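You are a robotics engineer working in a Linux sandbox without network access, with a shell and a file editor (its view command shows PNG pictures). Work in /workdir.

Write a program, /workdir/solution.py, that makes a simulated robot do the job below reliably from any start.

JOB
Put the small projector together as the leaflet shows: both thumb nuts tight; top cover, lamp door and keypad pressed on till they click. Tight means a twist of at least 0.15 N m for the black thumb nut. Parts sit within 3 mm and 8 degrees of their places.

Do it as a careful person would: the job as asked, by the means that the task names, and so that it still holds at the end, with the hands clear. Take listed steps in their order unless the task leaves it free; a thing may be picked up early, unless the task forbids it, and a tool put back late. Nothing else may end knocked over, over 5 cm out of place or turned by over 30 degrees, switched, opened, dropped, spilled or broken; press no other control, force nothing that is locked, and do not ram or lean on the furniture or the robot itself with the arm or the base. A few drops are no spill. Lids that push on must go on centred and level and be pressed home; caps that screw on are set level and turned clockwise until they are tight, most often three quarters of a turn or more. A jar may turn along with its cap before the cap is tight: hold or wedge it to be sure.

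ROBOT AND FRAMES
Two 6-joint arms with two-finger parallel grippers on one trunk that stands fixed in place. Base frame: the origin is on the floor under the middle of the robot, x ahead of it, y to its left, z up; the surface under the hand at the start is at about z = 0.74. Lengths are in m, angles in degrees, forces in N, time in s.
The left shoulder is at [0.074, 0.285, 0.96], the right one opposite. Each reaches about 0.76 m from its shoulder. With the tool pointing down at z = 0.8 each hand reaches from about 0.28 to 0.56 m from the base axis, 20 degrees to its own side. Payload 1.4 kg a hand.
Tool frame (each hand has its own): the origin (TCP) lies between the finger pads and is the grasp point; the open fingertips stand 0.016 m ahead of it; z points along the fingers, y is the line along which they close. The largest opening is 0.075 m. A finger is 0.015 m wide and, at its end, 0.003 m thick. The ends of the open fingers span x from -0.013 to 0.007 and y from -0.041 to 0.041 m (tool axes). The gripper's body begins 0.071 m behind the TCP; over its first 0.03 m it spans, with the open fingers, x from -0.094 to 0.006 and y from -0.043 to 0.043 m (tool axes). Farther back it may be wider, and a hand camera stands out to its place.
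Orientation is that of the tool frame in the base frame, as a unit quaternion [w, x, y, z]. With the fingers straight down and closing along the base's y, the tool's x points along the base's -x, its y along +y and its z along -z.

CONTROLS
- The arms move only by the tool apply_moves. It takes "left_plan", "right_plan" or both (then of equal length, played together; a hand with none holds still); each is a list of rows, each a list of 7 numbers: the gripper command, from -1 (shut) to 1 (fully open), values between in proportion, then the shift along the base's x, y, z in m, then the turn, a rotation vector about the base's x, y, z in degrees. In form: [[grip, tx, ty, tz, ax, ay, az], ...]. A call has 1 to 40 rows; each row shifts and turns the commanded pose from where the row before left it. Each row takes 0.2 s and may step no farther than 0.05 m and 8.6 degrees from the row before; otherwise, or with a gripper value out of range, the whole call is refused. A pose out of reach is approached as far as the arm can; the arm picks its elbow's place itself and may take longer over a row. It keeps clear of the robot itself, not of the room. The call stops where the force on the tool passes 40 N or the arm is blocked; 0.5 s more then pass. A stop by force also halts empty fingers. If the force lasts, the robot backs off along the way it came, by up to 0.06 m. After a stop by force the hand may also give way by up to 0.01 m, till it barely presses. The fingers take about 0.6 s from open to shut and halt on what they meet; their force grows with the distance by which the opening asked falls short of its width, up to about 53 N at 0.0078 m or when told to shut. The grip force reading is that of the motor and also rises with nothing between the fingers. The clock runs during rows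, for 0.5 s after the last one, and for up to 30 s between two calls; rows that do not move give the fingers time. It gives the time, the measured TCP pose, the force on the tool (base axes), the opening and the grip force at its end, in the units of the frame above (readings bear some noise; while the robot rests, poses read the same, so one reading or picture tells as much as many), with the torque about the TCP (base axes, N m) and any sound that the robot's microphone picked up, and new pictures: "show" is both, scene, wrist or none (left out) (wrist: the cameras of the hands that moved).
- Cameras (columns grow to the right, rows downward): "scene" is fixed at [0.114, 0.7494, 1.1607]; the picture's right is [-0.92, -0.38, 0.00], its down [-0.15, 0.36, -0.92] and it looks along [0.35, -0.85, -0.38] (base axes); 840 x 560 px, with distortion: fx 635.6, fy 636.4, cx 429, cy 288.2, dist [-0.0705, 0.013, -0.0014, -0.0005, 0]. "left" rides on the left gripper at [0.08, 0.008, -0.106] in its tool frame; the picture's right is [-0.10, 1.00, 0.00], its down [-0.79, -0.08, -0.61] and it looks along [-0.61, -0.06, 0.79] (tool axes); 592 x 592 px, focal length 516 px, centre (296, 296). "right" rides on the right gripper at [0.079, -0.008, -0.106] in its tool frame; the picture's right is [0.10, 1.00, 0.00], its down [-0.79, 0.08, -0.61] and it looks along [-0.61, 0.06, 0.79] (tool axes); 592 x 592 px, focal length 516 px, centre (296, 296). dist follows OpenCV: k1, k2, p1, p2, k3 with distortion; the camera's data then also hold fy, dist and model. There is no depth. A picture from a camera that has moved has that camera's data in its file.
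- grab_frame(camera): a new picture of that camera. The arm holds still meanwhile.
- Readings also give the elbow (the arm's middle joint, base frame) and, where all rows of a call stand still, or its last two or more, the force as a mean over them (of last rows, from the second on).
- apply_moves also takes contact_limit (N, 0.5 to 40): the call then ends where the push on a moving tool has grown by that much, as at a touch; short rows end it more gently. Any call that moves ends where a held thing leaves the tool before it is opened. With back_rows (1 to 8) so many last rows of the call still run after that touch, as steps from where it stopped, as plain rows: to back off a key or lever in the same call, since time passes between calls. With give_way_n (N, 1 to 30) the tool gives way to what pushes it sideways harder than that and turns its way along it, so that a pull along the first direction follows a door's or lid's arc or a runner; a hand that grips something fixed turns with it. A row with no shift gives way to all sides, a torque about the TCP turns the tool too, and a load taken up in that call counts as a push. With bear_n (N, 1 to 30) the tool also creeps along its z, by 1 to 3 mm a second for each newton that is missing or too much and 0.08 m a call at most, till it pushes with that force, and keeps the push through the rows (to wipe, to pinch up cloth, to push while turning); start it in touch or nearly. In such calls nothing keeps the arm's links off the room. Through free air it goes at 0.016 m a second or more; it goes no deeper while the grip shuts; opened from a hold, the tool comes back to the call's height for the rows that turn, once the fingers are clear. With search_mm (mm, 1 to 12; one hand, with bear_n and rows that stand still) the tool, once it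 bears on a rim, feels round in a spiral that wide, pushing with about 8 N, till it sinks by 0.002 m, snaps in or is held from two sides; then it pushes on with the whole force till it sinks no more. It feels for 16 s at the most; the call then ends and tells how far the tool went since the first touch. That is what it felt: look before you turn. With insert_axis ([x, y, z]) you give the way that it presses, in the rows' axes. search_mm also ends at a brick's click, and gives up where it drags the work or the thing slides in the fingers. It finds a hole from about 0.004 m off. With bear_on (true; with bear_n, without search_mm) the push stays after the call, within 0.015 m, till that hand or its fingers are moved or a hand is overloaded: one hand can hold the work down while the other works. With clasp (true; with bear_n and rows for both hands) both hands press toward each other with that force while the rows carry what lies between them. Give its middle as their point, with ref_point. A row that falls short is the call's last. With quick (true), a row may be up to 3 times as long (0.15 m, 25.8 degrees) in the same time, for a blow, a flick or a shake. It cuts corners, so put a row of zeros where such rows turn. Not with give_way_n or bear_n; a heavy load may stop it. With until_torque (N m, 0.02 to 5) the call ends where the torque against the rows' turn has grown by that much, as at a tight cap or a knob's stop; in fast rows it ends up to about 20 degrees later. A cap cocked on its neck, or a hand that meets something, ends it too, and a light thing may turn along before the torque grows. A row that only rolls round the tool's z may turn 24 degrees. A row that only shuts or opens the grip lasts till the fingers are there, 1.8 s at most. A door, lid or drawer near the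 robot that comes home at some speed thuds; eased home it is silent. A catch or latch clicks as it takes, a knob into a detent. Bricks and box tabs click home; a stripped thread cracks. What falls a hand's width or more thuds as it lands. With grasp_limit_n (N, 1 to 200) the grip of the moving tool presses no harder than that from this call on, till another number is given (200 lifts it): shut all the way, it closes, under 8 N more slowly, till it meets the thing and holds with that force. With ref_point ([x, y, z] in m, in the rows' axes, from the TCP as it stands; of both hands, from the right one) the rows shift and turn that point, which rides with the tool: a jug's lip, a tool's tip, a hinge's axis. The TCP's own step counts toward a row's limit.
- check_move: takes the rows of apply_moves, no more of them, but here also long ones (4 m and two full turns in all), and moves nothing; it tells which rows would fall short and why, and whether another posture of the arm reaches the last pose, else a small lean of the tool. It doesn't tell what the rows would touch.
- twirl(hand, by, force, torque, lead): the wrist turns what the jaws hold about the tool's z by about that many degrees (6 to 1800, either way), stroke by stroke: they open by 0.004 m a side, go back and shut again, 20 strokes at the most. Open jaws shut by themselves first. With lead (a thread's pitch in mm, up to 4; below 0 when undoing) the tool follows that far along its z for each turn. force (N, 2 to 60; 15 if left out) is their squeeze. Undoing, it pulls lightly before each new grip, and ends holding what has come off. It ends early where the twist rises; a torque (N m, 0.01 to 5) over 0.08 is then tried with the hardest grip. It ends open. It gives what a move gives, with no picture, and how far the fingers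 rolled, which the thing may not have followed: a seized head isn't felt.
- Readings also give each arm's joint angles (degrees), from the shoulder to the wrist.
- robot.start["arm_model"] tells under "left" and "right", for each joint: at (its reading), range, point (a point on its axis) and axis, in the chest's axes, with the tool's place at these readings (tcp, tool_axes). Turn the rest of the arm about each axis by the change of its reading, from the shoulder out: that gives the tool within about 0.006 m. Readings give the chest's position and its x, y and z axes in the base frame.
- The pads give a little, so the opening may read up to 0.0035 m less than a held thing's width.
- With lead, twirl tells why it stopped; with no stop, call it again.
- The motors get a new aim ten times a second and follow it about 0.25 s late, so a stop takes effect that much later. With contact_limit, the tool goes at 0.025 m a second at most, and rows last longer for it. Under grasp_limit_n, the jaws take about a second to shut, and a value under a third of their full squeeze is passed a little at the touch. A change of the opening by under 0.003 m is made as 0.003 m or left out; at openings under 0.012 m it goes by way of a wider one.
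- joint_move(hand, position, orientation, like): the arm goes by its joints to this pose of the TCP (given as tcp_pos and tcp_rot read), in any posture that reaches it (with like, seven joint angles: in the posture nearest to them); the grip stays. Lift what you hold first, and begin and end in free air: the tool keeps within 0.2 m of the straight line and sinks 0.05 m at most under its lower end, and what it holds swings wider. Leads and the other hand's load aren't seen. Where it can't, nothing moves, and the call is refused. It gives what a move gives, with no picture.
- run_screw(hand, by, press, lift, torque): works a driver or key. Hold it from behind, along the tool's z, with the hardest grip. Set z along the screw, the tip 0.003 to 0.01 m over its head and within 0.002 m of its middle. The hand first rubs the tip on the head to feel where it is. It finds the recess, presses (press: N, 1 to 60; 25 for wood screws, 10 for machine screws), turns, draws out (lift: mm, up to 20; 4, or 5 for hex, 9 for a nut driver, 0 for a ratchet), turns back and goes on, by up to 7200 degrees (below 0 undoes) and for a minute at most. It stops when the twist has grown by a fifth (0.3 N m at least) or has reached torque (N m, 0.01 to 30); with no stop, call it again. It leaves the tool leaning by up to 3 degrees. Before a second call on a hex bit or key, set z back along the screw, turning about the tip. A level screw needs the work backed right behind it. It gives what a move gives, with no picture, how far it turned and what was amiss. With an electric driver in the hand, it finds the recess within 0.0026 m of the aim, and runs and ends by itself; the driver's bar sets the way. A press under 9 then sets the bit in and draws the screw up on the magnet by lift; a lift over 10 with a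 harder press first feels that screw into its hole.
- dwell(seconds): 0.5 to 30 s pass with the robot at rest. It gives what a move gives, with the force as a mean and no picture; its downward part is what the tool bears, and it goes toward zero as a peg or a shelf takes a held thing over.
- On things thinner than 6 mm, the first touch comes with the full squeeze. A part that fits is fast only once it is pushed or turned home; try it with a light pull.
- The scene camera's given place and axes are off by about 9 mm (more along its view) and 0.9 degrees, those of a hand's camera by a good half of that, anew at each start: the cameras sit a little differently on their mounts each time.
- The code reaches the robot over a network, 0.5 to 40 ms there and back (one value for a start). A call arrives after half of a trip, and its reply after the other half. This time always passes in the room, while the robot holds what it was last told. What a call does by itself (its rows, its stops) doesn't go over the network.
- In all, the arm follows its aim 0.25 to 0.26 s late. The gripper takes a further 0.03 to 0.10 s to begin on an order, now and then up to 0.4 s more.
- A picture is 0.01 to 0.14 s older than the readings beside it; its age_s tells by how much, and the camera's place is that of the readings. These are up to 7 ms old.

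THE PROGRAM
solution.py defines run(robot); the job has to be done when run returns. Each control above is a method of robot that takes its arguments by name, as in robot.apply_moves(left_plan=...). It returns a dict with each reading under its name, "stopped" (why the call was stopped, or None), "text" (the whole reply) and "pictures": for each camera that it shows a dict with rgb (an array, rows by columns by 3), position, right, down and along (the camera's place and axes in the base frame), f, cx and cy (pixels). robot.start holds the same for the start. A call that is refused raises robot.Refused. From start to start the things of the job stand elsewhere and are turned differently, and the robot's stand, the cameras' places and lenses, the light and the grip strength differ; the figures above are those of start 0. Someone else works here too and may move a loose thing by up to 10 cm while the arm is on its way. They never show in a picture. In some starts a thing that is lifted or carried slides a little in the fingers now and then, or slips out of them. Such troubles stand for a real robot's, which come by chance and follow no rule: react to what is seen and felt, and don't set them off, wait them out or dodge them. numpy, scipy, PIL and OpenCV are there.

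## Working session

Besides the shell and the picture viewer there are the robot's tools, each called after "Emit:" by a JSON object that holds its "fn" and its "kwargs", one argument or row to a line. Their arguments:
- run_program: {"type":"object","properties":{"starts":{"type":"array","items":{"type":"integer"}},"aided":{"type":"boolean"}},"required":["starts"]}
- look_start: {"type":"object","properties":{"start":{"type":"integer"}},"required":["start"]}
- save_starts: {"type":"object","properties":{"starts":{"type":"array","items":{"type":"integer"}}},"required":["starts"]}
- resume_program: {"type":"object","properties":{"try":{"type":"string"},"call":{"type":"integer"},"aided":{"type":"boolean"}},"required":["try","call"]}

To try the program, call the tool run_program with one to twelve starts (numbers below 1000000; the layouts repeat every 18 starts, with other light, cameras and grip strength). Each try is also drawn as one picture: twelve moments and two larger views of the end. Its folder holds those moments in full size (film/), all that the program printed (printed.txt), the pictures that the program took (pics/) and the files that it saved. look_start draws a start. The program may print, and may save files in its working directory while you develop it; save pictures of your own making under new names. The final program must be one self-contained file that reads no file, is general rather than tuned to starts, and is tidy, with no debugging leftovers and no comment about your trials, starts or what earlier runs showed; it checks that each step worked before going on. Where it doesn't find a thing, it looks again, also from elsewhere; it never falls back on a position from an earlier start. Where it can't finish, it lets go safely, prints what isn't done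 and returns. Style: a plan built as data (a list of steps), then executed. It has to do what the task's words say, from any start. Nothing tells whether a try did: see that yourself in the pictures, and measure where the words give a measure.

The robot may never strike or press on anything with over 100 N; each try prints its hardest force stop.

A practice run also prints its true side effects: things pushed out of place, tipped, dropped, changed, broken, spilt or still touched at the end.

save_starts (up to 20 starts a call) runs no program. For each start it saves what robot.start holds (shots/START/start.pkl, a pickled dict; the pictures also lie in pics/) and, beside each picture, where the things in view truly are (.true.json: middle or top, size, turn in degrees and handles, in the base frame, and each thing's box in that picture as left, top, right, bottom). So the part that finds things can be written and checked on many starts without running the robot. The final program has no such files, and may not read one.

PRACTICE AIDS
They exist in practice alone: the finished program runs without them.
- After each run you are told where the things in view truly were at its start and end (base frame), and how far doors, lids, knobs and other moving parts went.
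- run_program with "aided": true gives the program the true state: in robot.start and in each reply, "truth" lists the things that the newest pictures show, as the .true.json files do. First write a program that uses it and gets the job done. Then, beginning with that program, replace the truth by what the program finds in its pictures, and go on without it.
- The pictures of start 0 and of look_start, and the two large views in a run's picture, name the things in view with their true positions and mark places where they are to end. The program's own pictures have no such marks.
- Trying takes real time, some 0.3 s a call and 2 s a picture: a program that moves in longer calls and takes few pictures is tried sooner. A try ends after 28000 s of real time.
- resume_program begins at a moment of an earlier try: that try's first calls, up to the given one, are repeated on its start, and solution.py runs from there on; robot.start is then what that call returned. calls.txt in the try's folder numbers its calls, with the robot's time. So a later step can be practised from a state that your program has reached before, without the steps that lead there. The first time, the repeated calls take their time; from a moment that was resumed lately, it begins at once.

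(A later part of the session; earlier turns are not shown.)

View /workdir/v/s.jpg

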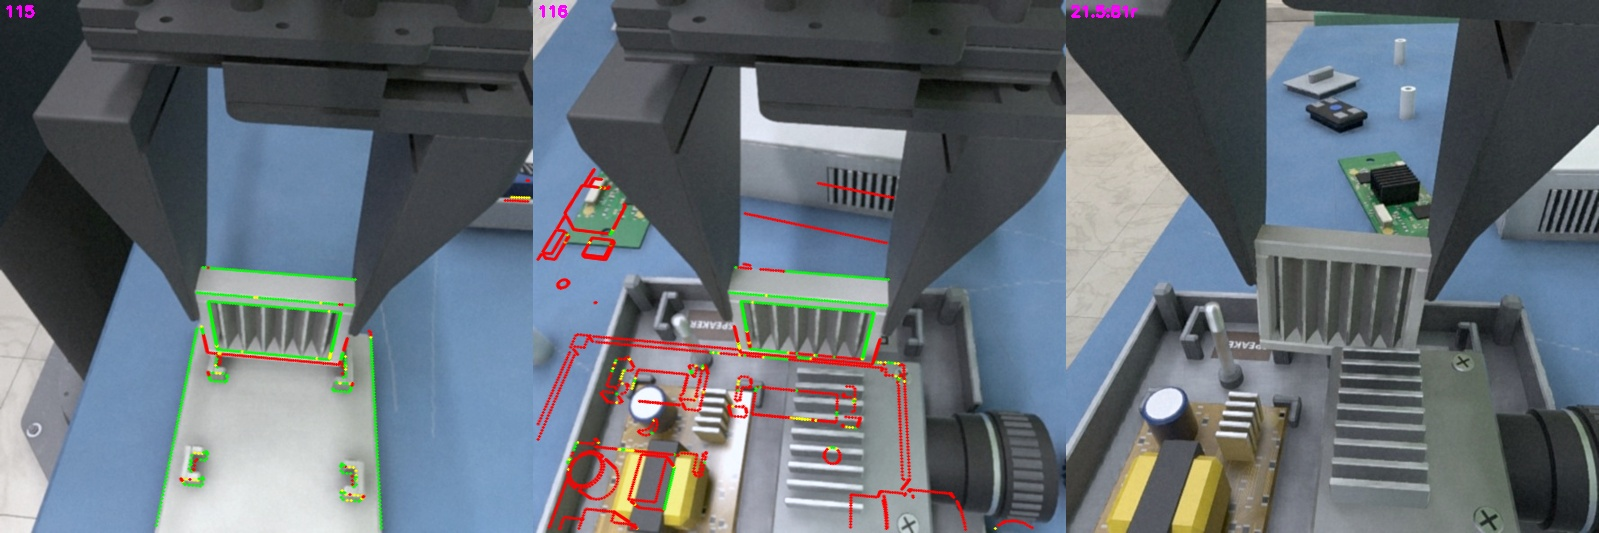

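```bash
cd /workdir; ls; wc -l src/*.py dev/*.py; ls runs | tail; cat mk.sh mkr.sh
```

```text
case_fit.pkl
case_fit2.pkl
crop.py
d0
d1
dev
err.pkl
kin0.py
layouts.txt
mk.sh
mkr.sh
mont.py
pics
runs
shots
shots0.pkl
shots1.pkl
shots6.pkl
shots8.pkl
solution.py
src
start0
t.py
v
   147 src/a_geom.py
    99 src/b_solids.py
   185 src/c_parts.py
   251 src/d_fit.py
   162 src/e_find.py
   285 src/e_map.py
   149 src/f_room.py
   221 src/g_arm.py
   308 src/h_plan.py
   177 src/i_scout.py
   354 src/j_job.py
    66 src/k_run.py
    20 dev/aid.py
    51 dev/aided.py
     3 dev/all.py
    41 dev/base.py
    12 dev/cr.py
    24 dev/det1.py
    10 dev/det2.py
    39 dev/det3.py
    16 dev/det4.py
     7 dev/det5.py
    37 dev/dry.py
    11 dev/e1.py
    35 dev/e10.py
    48 dev/e11.py
    58 dev/e12.py
    34 dev/e13.py
    22 dev/e14.py
    47 dev/e2.py
    34 dev/e3.py
    23 dev/e4.py
    35 dev/e5.py
    41 dev/e6.py
    59 dev/e7.py
     7 dev/e8.py
    18 dev/e9.py
    17 dev/err1.py
    30 dev/err2.py
     9 dev/lag.py
    21 dev/lay.py
    31 dev/mcase.py
    34 dev/mcase2.py
    32 dev/mfinger.py
    86 dev/mparts.py
    16 dev/mv0.py
    38 dev/mv1.py
    32 dev/ref.py
    16 dev/show.py
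     7 dev/sv.py
    14 dev/t_mount.py
   111 dev/trace.py
    57 dev/vis.py
  3687 total
020_start14
020_start16
020_start3
020_start6
020_start8
020_start9
021_start0
021_start10
021_start2
021_start5
#!/bin/sh
cd /workdir; cat src/*.py "$@" > solution.py; python -c "import ast;ast.parse(open('solution.py').read())"
#!/bin/sh
# mkr.sh run state files... : build with an embedded state; prints the call to resume from
cd /workdir; R=$(ls -d runs/$(printf %03d $1)_*); S=$R/state$2.pkl; shift; shift
python - $S $R <<'P'
import sys,base64,zlib,pickle
b=open(sys.argv[1],'rb').read(); t=pickle.loads(b)['t']
open('/tmp/blob.py','w').write(f"\nimport base64,zlib\nBLOB=zlib.decompress(base64.b64decode({base64.b64encode(zlib.compress(b))!r}))\n")
L=[l.split() for l in open(sys.argv[2]+'/calls.txt')]; print(sys.argv[2],'t',t,[l for l in L if abs(float(l[1])-t)<0.7])
P
./mk.sh /tmp/blob.py "$@"
```

```bash
cd /workdir; cat src/a_geom.py src/b_solids.py src/c_parts.py
```

```text
import collections
import copy
import functools

import numpy as np
import cv2
from scipy.spatial.transform import Rotation


# ---------------------------------------------------------------- geometry

def turn(vector):
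    """Rotation matrix of a rotation vector in degrees."""
    return cv2.Rodrigues(np.radians(np.asarray(vector, float)))[0]


def turn_of(matrix):
    """Rotation vector in degrees of a rotation matrix or a pose."""
    return Rotation.from_matrix(matrix[:3, :3]).as_rotvec(degrees=True)


def rx(a):
    c, s = np.cos(np.radians(a)), np.sin(np.radians(a))
    return np.array([[1, 0, 0], [0, c, -s], [0, s, c]])


def ry(a):
    c, s = np.cos(np.radians(a)), np.sin(np.radians(a))
    return np.array([[c, 0, s], [0, 1, 0], [-s, 0, c]])


def rz(a):
    c, s = np.cos(np.radians(a)), np.sin(np.radians(a))
    return np.array([[c, -s, 0], [s, c, 0], [0, 0, 1]])


def pose(p=(0, 0, 0), R=np.eye(3)):
    T = np.eye(4)
    T[:3, :3], T[:3, 3] = R, p
    return T


def flat(x, y, z, yaw=0.0):
    return pose((x, y, z), rz(yaw))


def inv(T):
    return pose(-T[:3, :3].T @ T[:3, 3], T[:3, :3].T)


def carry(T, points):
    return np.asarray(points, float) @ T[:3, :3].T + T[:3, 3]


def shifted(T, by):
    return pose(T[:3, 3] + by, T[:3, :3])


def raised(T, by):
    return shifted(T, (0, 0, by))


def yaw_of(T):
    return np.degrees(np.arctan2(T[1, 0] - T[0, 1], T[0, 0] + T[1, 1]))


def lean_of(T):
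    return np.degrees(np.arccos(np.clip(T[2, 2], -1, 1)))


def wrap(angle, period=360.0):
    return (angle + period / 2) % period - period / 2


def length(v):
    return float(np.linalg.norm(v))


def gap_between(A, B):
    """Distance and angle between two poses."""
    return length(A[:3, 3] - B[:3, 3]), length(turn_of(A[:3, :3] @ B[:3, :3].T))


def blend(A, B, t):
    R = turn(t * turn_of(B[:3, :3] @ A[:3, :3].T)) @ A[:3, :3]
    return pose(A[:3, 3] + t * (B[:3, 3] - A[:3, 3]), R)


# -------------------------------------------------------------- kinematics

SIDES = {"left": 1, "right": -1}
UPPER_ARM, FOREARM, FOREARM_RISE = 0.264, 0.245, 0.06
SHOULDER_OUT, WRIST_LINK, HAND_LENGTH, HAND_OFFSET = 0.02, 0.074, 0.1663, 0.044
JOINT_LOW = np.array([-148.0, -88, 2, -88, 2, -118])
JOINT_HIGH = np.array([173.0, 118, 175, 88, 178, 118])
TOOL_IN_WRIST = np.array([[0.0, 0, 1], [0, 1, 0], [-1, 0, 0]])
DOWN = np.diag([-1.0, 1, -1])


def shoulder(side):
    return np.array([0.06, 0.3 * side, 0.96])


def posture_of(side, T):
    """A tool pose, or an array of them, as heading, wrist radius, wrist height, pitch, swing and roll."""
    x, y, z, p = np.moveaxis(T[..., :3, :], (-1, -2), (0, 1))
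    w = [p[k] - HAND_LENGTH * z[k] - HAND_OFFSET * x[k] - shoulder(side)[k] for k in range(3)]
    heading = np.arctan2(w[1], w[0])
    c, s = np.cos(heading), np.sin(heading)
    pitch = np.arctan2(-z[2], c * z[0] + s * z[1])
    swing = np.arcsin(np.clip(c * z[1] - s * z[0], -1, 1))
    ahead, aside, cp, sp = c * y[0] + s * y[1], c * y[1] - s * y[0], np.cos(pitch), np.sin(pitch)
    roll = np.arctan2(sp * ahead + cp * y[2], np.cos(swing) * aside + np.sin(swing) * (sp * y[2] - cp * ahead))
    radius = np.hypot(w[0], w[1]) - SHOULDER_OUT - WRIST_LINK * cp
    return np.array([np.degrees(heading), radius, w[2] + WRIST_LINK * sp, *np.degrees([pitch, swing, roll])])


def pose_of(side, posture):
    heading, radius, height, pitch, swing, roll = posture
    R = rz(heading)
    p = shoulder(side) + R @ (radius + SHOULDER_OUT, 0, height)
    R = R @ ry(pitch)
    p = p + R[:, 0] * WRIST_LINK
    R = R @ rz(swing) @ rx(roll)
    return pose(p + R @ (HAND_LENGTH, 0, -HAND_OFFSET), R @ TOOL_IN_WRIST)


def joints_of(side, T):
    return joints_at(side, posture_of(side, T))


def joints_at(side, posture):
    """Joint angles for a posture, with the arm straight where it is out of reach."""
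    heading, radius, height, pitch, swing, roll = posture
    fore = np.hypot(FOREARM, FOREARM_RISE)
    cosine = np.clip((radius ** 2 + height ** 2 - UPPER_ARM ** 2 - fore ** 2) / (2 * UPPER_ARM * fore), -1, 1)
    bend = np.arccos(cosine)
    lift = np.degrees(np.arctan2(radius, height) - np.arctan2(fore * np.sin(bend), UPPER_ARM + fore * cosine))
    elbow = np.degrees(bend + np.arctan2(FOREARM_RISE, FOREARM))
    return np.array([-side * heading, lift, elbow, pitch - lift - elbow + 90, 90 + side * swing, -side * roll])


def tool_of(side, q):
    wrist = ry(q[1]) @ (0, 0, UPPER_ARM) + ry(q[1] + q[2] - 90) @ (FOREARM, 0, FOREARM_RISE)
    return pose_of(side, (-side * q[0], wrist[0], wrist[2], q[1] + q[2] + q[3] - 90,
                          side * (q[4] - 90), -side * q[5]))


# ------------------------------------------------------------ solid models

class Solid:
    """A convex body between two rings of corners; given in mm, kept in m."""

    def __init__(self, first, second, colour, bevel=0.0, trust=1.0):
        first, second = np.asarray(first, float), np.asarray(second, float)
        n = len(first)
        self.corners = np.vstack([first, second]) / 1000
        sides = np.cross(np.roll(second, -1, 0) - first, np.roll(first, -1, 0) - second)
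        ends = [np.cross(ring, np.roll(ring, -1, 0)).sum(0) for ring in (first, second)]
        normals = np.vstack([sides, ends])
        middles = np.vstack([(first + np.roll(second, -1, 0)) / 2, first.mean(0), second.mean(0)])
        normals *= np.sign(np.sum(normals * (middles - self.corners.mean(0) * 1000), 1))[:, None]
        self.normals = normals / np.linalg.norm(normals, axis=1)[:, None]
        self.offsets = (self.corners @ self.normals.T).max(0)
        self.colour, self.bevel, self.trust = colour, bevel / 1000, trust
        after = [(i + 1) % n for i in range(n)]
        self.edges = [(i + n * k, after[i] + n * k, i, n + k, False) for k in (0, 1) for i in range(n)]
        self.edges += [(after[i], after[i] + n, i, after[i], n > 8) for i in range(n)]


def span_of(value):
    return sorted(value) if np.ndim(value) else (-value, value)


def prism(outline, span, colour, axis=2, bevel=0.0, trust=1.0):
    return Solid(*(np.insert(np.asarray(outline, float), axis, end, 1) for end in span_of(span)), colour, bevel, trust)


def rectangle(x, y, z):
    (x0, x1), (y0, y1) = span_of(x), span_of(y)
    return [(x0, y0, z), (x1, y0, z), (x1, y1, z), (x0, y1, z)]


def box(x, y, z, colour, bevel=0.0, trust=1.0):
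    return Solid(*(rectangle(x, y, end) for end in span_of(z)), colour, bevel, trust)


def rod(centre, radius, span, colour, axis=2, bevel=0.0, trust=1.0, n=20):
    angles = np.arange(n) * 2 * np.pi / n
    radius = radius * 2 / (1 + np.cos(np.pi / n))
    return prism(np.c_[np.cos(angles), np.sin(angles)] * radius + centre, span, colour, axis, bevel, trust)


class Shape:
    """A thing made of solids, with points along its edges."""

    def __init__(self, solids, spacing=1.2):
        self.solids = solids
        corners = np.vstack([s.corners for s in solids])
        self.low, self.high = corners.min(0), corners.max(0)
        self.corners = corners
        self.starts = np.cumsum([0] + [len(s.corners) for s in solids])[:-1]
        self.first_face = np.cumsum([0] + [len(s.normals) for s in solids])
        self.normals = np.vstack([s.normals for s in solids])
        self.colours = np.vstack([np.tile(s.colour, (len(s.normals), 1)) for s in solids]).astype(float)
        self.owner = np.repeat(np.arange(len(solids)), np.diff(self.first_face))
        rows = []
        for index, s in enumerate(solids):
            for a, b, f, g, smooth in s.edges if s.trust else ():
                along = s.corners[b] - s.corners[a]
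                size = length(along) * 1000
                if size < 0.3:
                    continue
                n = max(1, int(size / spacing))
                for t in (np.arange(n) + 0.5) / n:
                    rows.append([*(s.corners[a] + t * along), *(along / length(along)), *s.normals[f],
                                 *s.normals[g], smooth, s.bevel, s.trust, index])
        self.edge_points = np.array(rows).reshape(-1, 16)

    def cast(self, T, rays, depth):
        """Faces that rays (x/z, y/z) of a camera meet nearer than depth, which is updated."""
        faces = np.full(len(rays), -1)
        seen = carry(T, self.corners)
        if seen[:, 2].max() < 0.01:
            return faces
        spots = seen[:, :2] / np.maximum(seen[:, 2:], 1e-3)
        low, high = np.minimum.reduceat(spots, self.starts), np.maximum.reduceat(spots, self.starts)
        near = np.flatnonzero(np.all((rays >= low.min(0)) & (rays <= high.max(0)), 1))
        if not len(near):
            return faces
        u, v = rays[near].T
        ways, eye = np.c_[u, v, np.ones(len(u))] @ T[:3, :3], inv(T)[:3, 3]
        for index, s in enumerate(self.solids):
            (u0, v0), (u1, v1) = low[index], high[index]
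            k = np.flatnonzero((u >= u0) & (u <= u1) & (v >= v0) & (v <= v1))
            if not len(k):
                continue
            slope = s.normals @ ways[k].T + 1e-12
            t = (s.offsets - s.normals @ eye)[:, None] / slope
            entry = np.where(slope < 0, t, -np.inf)
            face, enter = entry.argmax(0), entry.max(0)
            hit = (enter < np.where(slope > 0, t, np.inf).min(0)) & (enter > 0) & (enter < depth[near[k]])
            depth[near[k[hit]]] = enter[hit]
            faces[near[k[hit]]] = self.first_face[index] + face[hit]
        return faces



# ---------------------------------------------- the parts and the gripper (mm)

BOTH = (1, -1)
BLACK, WHITE, FINGER_GREY = (36, 38, 41), (208, 214, 222), (62, 63, 68)
CASE_GREY, HOLDER_GREY = (172, 175, 182), (168, 172, 175)
FEET, FLOOR, BOSS, RIM, POST_TOP, STUD_TOP = 5.0, 8.0, 14.0, 23.8, 31.0, 48.0
BOARD_LEVEL, NUT_LEVEL, COVER_HEIGHT = 38.0, 39.6, 43.0
STUDS = [(-31, 36), (72, 36)]
WALLS = [(105, (72, 75)), ((-105, 14), (-75, -72)), ((56, 105), (-75, -72)), ((-105, -102), 75), ((102, 105), 75)]

# bay: middle, half size of the label, its colour, half size of the part, height of the brackets
BAYS = {
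    "wheel": ((-8, -28), (5.5, 16), (55, 58, 60), (4, 22), 12),
    "optics": ((35, -28), (22, 8), (112, 114, 118), (28, 23), 5),
    "fan": ((-88, -30), (8, 19), (50, 52, 54), (7.5, 25), 12),
    "lamp": ((-46, -34), (17, 8), (215, 115, 70), (23, 23), 5),
    "blower": ((-66, 28), (17, 8), (70, 92, 158), (23, 23), 5),
    "ballast": ((-60, 63), (22, 4), (135, 55, 55), (28, 2.5), 12),
    "mains": ((20, 36), (34, 8), (165, 137, 75), (40, 25), 5),
    "filter": ((88, -28), (6.5, 19), (215, 218, 214), (5, 25), 12),
    "speaker": ((90, 36), (7.5, 12), (95, 77, 62), (6, 18), 12),
}


def brackets(middle, half, span, colour, trust):
    """Four corner brackets round a part; those of a slim part join into two clips."""
    (x, y), a, b = middle, half[0] + 0.45, half[1] + 0.45
    leg_x, leg_y = (a, 4) if a < 10 else (4, b) if b < 10 else (7, 7)
    solids = []
    for s in BOTH:
        for t in BOTH:
            solids += [box((x + s * a, x + s * (a + 2.9)), (y + t * (b - leg_y), y + t * (b + 2.9)), span, colour, 0.6, trust),
                       box((x + s * (a - leg_x), x + s * (a + 2.9)), (y + t * b, y + t * (b + 2.9)), span, colour, 0.6, trust)]
    return solids


def case_solids(parts=0):
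    """The case; its floor gets less light the more parts it holds."""
    dim, wall = lambda colour: np.multiply(colour, 1 - 0.05 * parts), (FEET + 1, RIM)
    solids = [box(105, 75, (FEET, FLOOR - 0.1), CASE_GREY, trust=0), box(102, 72, (FEET + 1, FLOOR), dim(CASE_GREY), trust=0)]
    solids += [box(x, y, wall, CASE_GREY, 0.5) for x, y in WALLS]
    solids += [box((s * 95, s * 102), (t * 65, t * 72), (FEET + 1, POST_TOP), CASE_GREY, 1.4, 0.5) for s in BOTH for t in BOTH]
    for (x, y), (a, b), colour, half, height in BAYS.values():
        solids.append(box((x - a, x + a), (y - b, y + b), (FLOOR, FLOOR + 0.1), dim(colour)))
        solids += brackets((x, y), half, (FLOOR, FLOOR + height), dim(CASE_GREY) * 0.93, 0.7 - 0.03 * parts)
    for stud in STUDS:
        solids += [rod(stud, 4.2, (FLOOR, BOSS), dim(CASE_GREY), trust=0.3),
                   rod(stud, 2.4, (FLOOR, STUD_TOP), (190, 192, 195), bevel=0.8, trust=0.3, n=10)]
    return solids


def cover_solids():
    top = (COVER_HEIGHT - 3, COVER_HEIGHT)
    strips = [(104.6, (-74.6, -58)), ((-104.6, -72), (-58, -10)), ((-20, 104.6), (-58, -10)), (104.6, (-10, 22)),
              ((-104.6, 8), (22, 48)), ((52, 104.6), (22, 48)), (104.6, (48, 74.6))]
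    return ([box(x, y, top, WHITE) for x, y in strips] + [box(x, y, (0, top[0]), WHITE, 0.3) for x, y in WALLS]
            + [box((14, 56), (-75, -72), (24, top[0]), WHITE, 0.3)])


def holder_solids():
    solids = [box(38, 105, (2.7, FLOOR), HOLDER_GREY, 0.5)]
    for slot, half in enumerate([(25, 7.5), (18, 6), (22, 4), (28, 2.5), (25, 5)]):
        solids += brackets((0, 42 * (slot - 2)), half, (FLOOR, 16), HOLDER_GREY, 0.3)
    return solids


def leaflet_solids():
    """The leaflet leans back on its stand by 30 degrees."""
    return [Solid(*(rectangle((z * 0.577, z * 0.577 + 5), 220, z) for z in (low, low + 26)), (235, 235, 235), trust=0)
            for low in range(0, 260, 26)]


def wheel_solids():
    solids = [box(22, 4, (0, 46), BLACK, 0.4), rod((0, 25), 6, 4.2, (185, 188, 188), 1, trust=0.4)]
    for k, colour in enumerate([(95, 95, 195), (80, 160, 100), (190, 95, 95)] * 2):
        arc = np.radians(60 * k + np.arange(0, 61, 15))
        for s in BOTH:
            sector = [(0, 25), *np.c_[-s * 17 * np.cos(arc), 25 + 17 * np.sin(arc)]]
            solids.append(prism(sector, (s * 3.5, s * 4.1), colour, 1, trust=0.4))
    return solids


def optics_solids():
    solids = [box(28, 23, (0, 34), (116, 122, 130), 0.6), box(20, (-2.7, 21.3), (34, 43), (110, 116, 121), trust=0.2)]
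    solids += [rod((0, 19), radius, span, colour, 1, bevel) for radius, span, colour, bevel in (
        (13, (-23, -35), BLACK, 0), (15, (-35, -44.5), (50, 54, 58), 0), (16.4, (-44.5, -60.4), (54, 58, 63), 1))]
    return solids + [rod((s * 22, -16), 2.8, (34, 35), (165, 170, 175), trust=0.2, n=10) for s in BOTH]


def mains_solids():
    solids = [box(40, 25, (0, 2), (135, 115, 72), 0.2), box(13.7, 5.3, (2, 22.5), (48, 50, 48), 0.3),
              box(10.8, 13, (2, 21.3), (165, 148, 62), 1.8, 0.5)]
    for s in BOTH:
        solids += [rod((s * 27, s * 11), 6.7, (2, 20), (58, 66, 100), bevel=0.5),
                   rod((s * 27, s * 11), 5.7, (19, 20.1), (155, 166, 175), trust=0.5),
                   box((s * 19, s * 35), (-s * 7, -s * 17), (2, 16.8), (120, 124, 126), trust=0.3)]
    return solids


def video_solids():
    solids = [box(60, 22, (0, 1.6), (60, 112, 78), 0.1), box(12, 11.7, (1.6, 16), (24, 27, 27))]
    for s in BOTH:
        solids += [box((s * 18.5, s * 31.5), (s * 3.5, s * 16.5), (1.6, 4), (40, 43, 43)),
                   box((s * 18, s * 36), (-s * 12, -s * 18), (1.6, 7), (185, 190, 172), 0.4, 0.3),
                   rod((s * 51.5, 0), 2.8, (1, 1.65), (50, 72, 90), trust=0.3)]
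    return solids


def keypad_solids():
    solids = [box(24.5, 15.5, (4.7, 11), (38, 41, 46), 1.4), box(21.5, 12.5, (0, 4.7), (12, 16, 22)),
              rod((0, 0), 5, (10, 12), (48, 88, 160))]
    return solids + [box((s * 11, s * 21), (t * 3, t * 11), (10, 12), (122, 128, 138), 0.1) for s in BOTH for t in BOTH]


class Kind:
    """A kind of thing: its title, its model, and how many turns about z leave it looking the same."""

    def __init__(self, title, solids, symmetry):
        self.title, self.shape, self.symmetry = title, Shape(solids, 0.8 if len(solids) < 12 else 1.2), symmetry
        self.size = self.shape.high - self.shape.low
        self.middle = (self.shape.high + self.shape.low) / 2


ROUND = 24
KINDS = {
    "case": Kind("bottom case", case_solids(), 1),
    "cover": Kind("top cover", cover_solids(), 1),
    "holder": Kind("module holder", holder_solids(), 1),
    "leaflet": Kind("leaflet", leaflet_solids(), 1),
    "wheel": Kind("colour wheel", wheel_solids(), 2),
    "optics": Kind("optical unit", optics_solids(), 1),
    "fan": Kind("exhaust fan", [box(25, 7.5, (0, 50), (30, 33, 37), 0.4),
                                rod((0, 25), 8, (0, -7.6), (165, 175, 180), 1, trust=0.1)], 1),
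    "lamp": Kind("lamp", [box(23, 23, (0, 35), BLACK, 0.4), box(4, 17, (35, 48), (145, 76, 46), 1),
                          rod((0, 18.6), 14.4, 23.3, (103, 150, 200), 0), box(15, 23.3, (9, 29), (108, 116, 120), trust=0)], 2),
    "ballast": Kind("ballast card", [box(28, 2.5, (0, 36), (128, 60, 60), 0.4), box(4.2, 6, (9, 32), (145, 150, 162), 0.5, 0.5)]
                    + [box((s * 6.5, s * 20), 6.1, (8.4, 28), (150, 125, 58), 0.6) for s in BOTH], 2),
    "blower": Kind("blower", [box(23, 23, (0, 15.8), (57, 79, 128), 0.5), rod((0, 0), 19, (15, 16), (64, 69, 75)),
                              rod((0, 0), 9.1, (15, 17), (180, 188, 195))], 4),
    "mains": Kind("mains board", mains_solids(), 2),
    "filter": Kind("filter", [box(25, 5, (0, 42), WHITE, 0.4), box(20.7, 5.1, (4, 37.8), (140, 143, 135))], 2),
    "speaker": Kind("loudspeaker", [box(18, 6, (0, 30), (84, 73, 70), 0.5), rod((0, 15.5), 12.1, 6.2, BLACK, 1)], 2),
    "spacer": Kind("spacer", [rod((0, 0), 6, (0, 24), (210, 218, 222)), rod((0, 0), 2.85, (23, 24.05), (113, 115, 115))], ROUND),
    "video": Kind("video board", video_solids(), 2),
    "nut": Kind("thumb nut", [rod((0, 0), 11.4, (8.4, 18), (36, 39, 43)), rod((0, 0), 7.4, (0, 8.4), (12, 15, 19)),
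                              rod((0, 0), 2.6, (17, 18.05), (7, 7, 8))], ROUND),
    "keypad": Kind("keypad", keypad_solids(), 2),
    "door": Kind("lamp door", [box(28.5, 26.5, (6, 8.2), (150, 156, 166), 0.35), box(15.2, 3.4, (8.2, 19), (150, 156, 166), 1, 0.5),
                               box(25.5, 23.5, (0, 6), (50, 58, 68), trust=0.3)], 2),
}


class Seat:
    """A part's place: what takes it, its pose there, and from what height (mm) on it is guided."""

    def __init__(self, host, spot, z, yaw, entry, depth=0.0):
        self.host, self.S = host, flat(spot[0] / 1000, spot[1] / 1000, z / 1000, yaw)
        self.entry, self.depth, self.shallow = entry / 1000, depth / 1000, entry - depth < 4.5
        self.in_case = raised(self.S, RIM / 1000 * (host == "cover"))


SEATS = {name: Seat("case", bay[0], FLOOR, 90 * (bay[3][0] < 10), bay[4]) for name, bay in BAYS.items()}
SEATS.update({f"spacer {k}": Seat("case", stud, BOSS, 0, STUD_TOP - BOSS, 12) for k, stud in enumerate(STUDS, 1)})
SEATS["video"] = Seat("case", np.mean(STUDS, 0), BOARD_LEVEL, 0, STUD_TOP - BOARD_LEVEL)
SEATS.update({f"nut {k}": Seat("case", stud, NUT_LEVEL, 0, STUD_TOP - NUT_LEVEL, 5.6) for k, stud in enumerate(STUDS, 1)})
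SEATS["cover"] = Seat("case", (0, 0), RIM, 0, POST_TOP - RIM)
SEATS["keypad"] = Seat("cover", (30, 35), COVER_HEIGHT - 4.7, 0, 4.7)
SEATS["door"] = Seat("cover", (-46, -34), COVER_HEIGHT - 6, 0, 6)

# z, x from, x to, and the y of a finger's inner and outer side beyond half the opening
FINGER_SECTIONS = [(16, -5, 7, 0, 2.5), (0, -18.7, 7.4, 0.5, 5.3), (-12.5, -29.4, 7.7, 0.9, 7.4),
                   (-30, -44, 8.1, 2, 14.1), (-45.6, -64, 8.5, 3, 20.1), (-64.4, -97, 9, 4.2, 26)]


def gripper_shape(opening, margin=0.0):
    """The fingers and their rail in the tool's frame; with a margin they only serve to hide things."""
    half = opening * 500
    solids = [box((-100, 17), 70, (-80, -68), FINGER_GREY, trust=0)]
    for s in BOTH:
        rings = [rectangle((x0 - margin, x1 + margin), (s * (half + y0 - margin), s * (half + y1 + margin)), z + margin)
                 for z, x0, x1, y0, y1 in FINGER_SECTIONS]
        solids += [Solid(rings[k], rings[k + 1], FINGER_GREY, trust=float(k < 3 and not margin)) for k in range(5)]
    return Shape(solids, 0.6)
```

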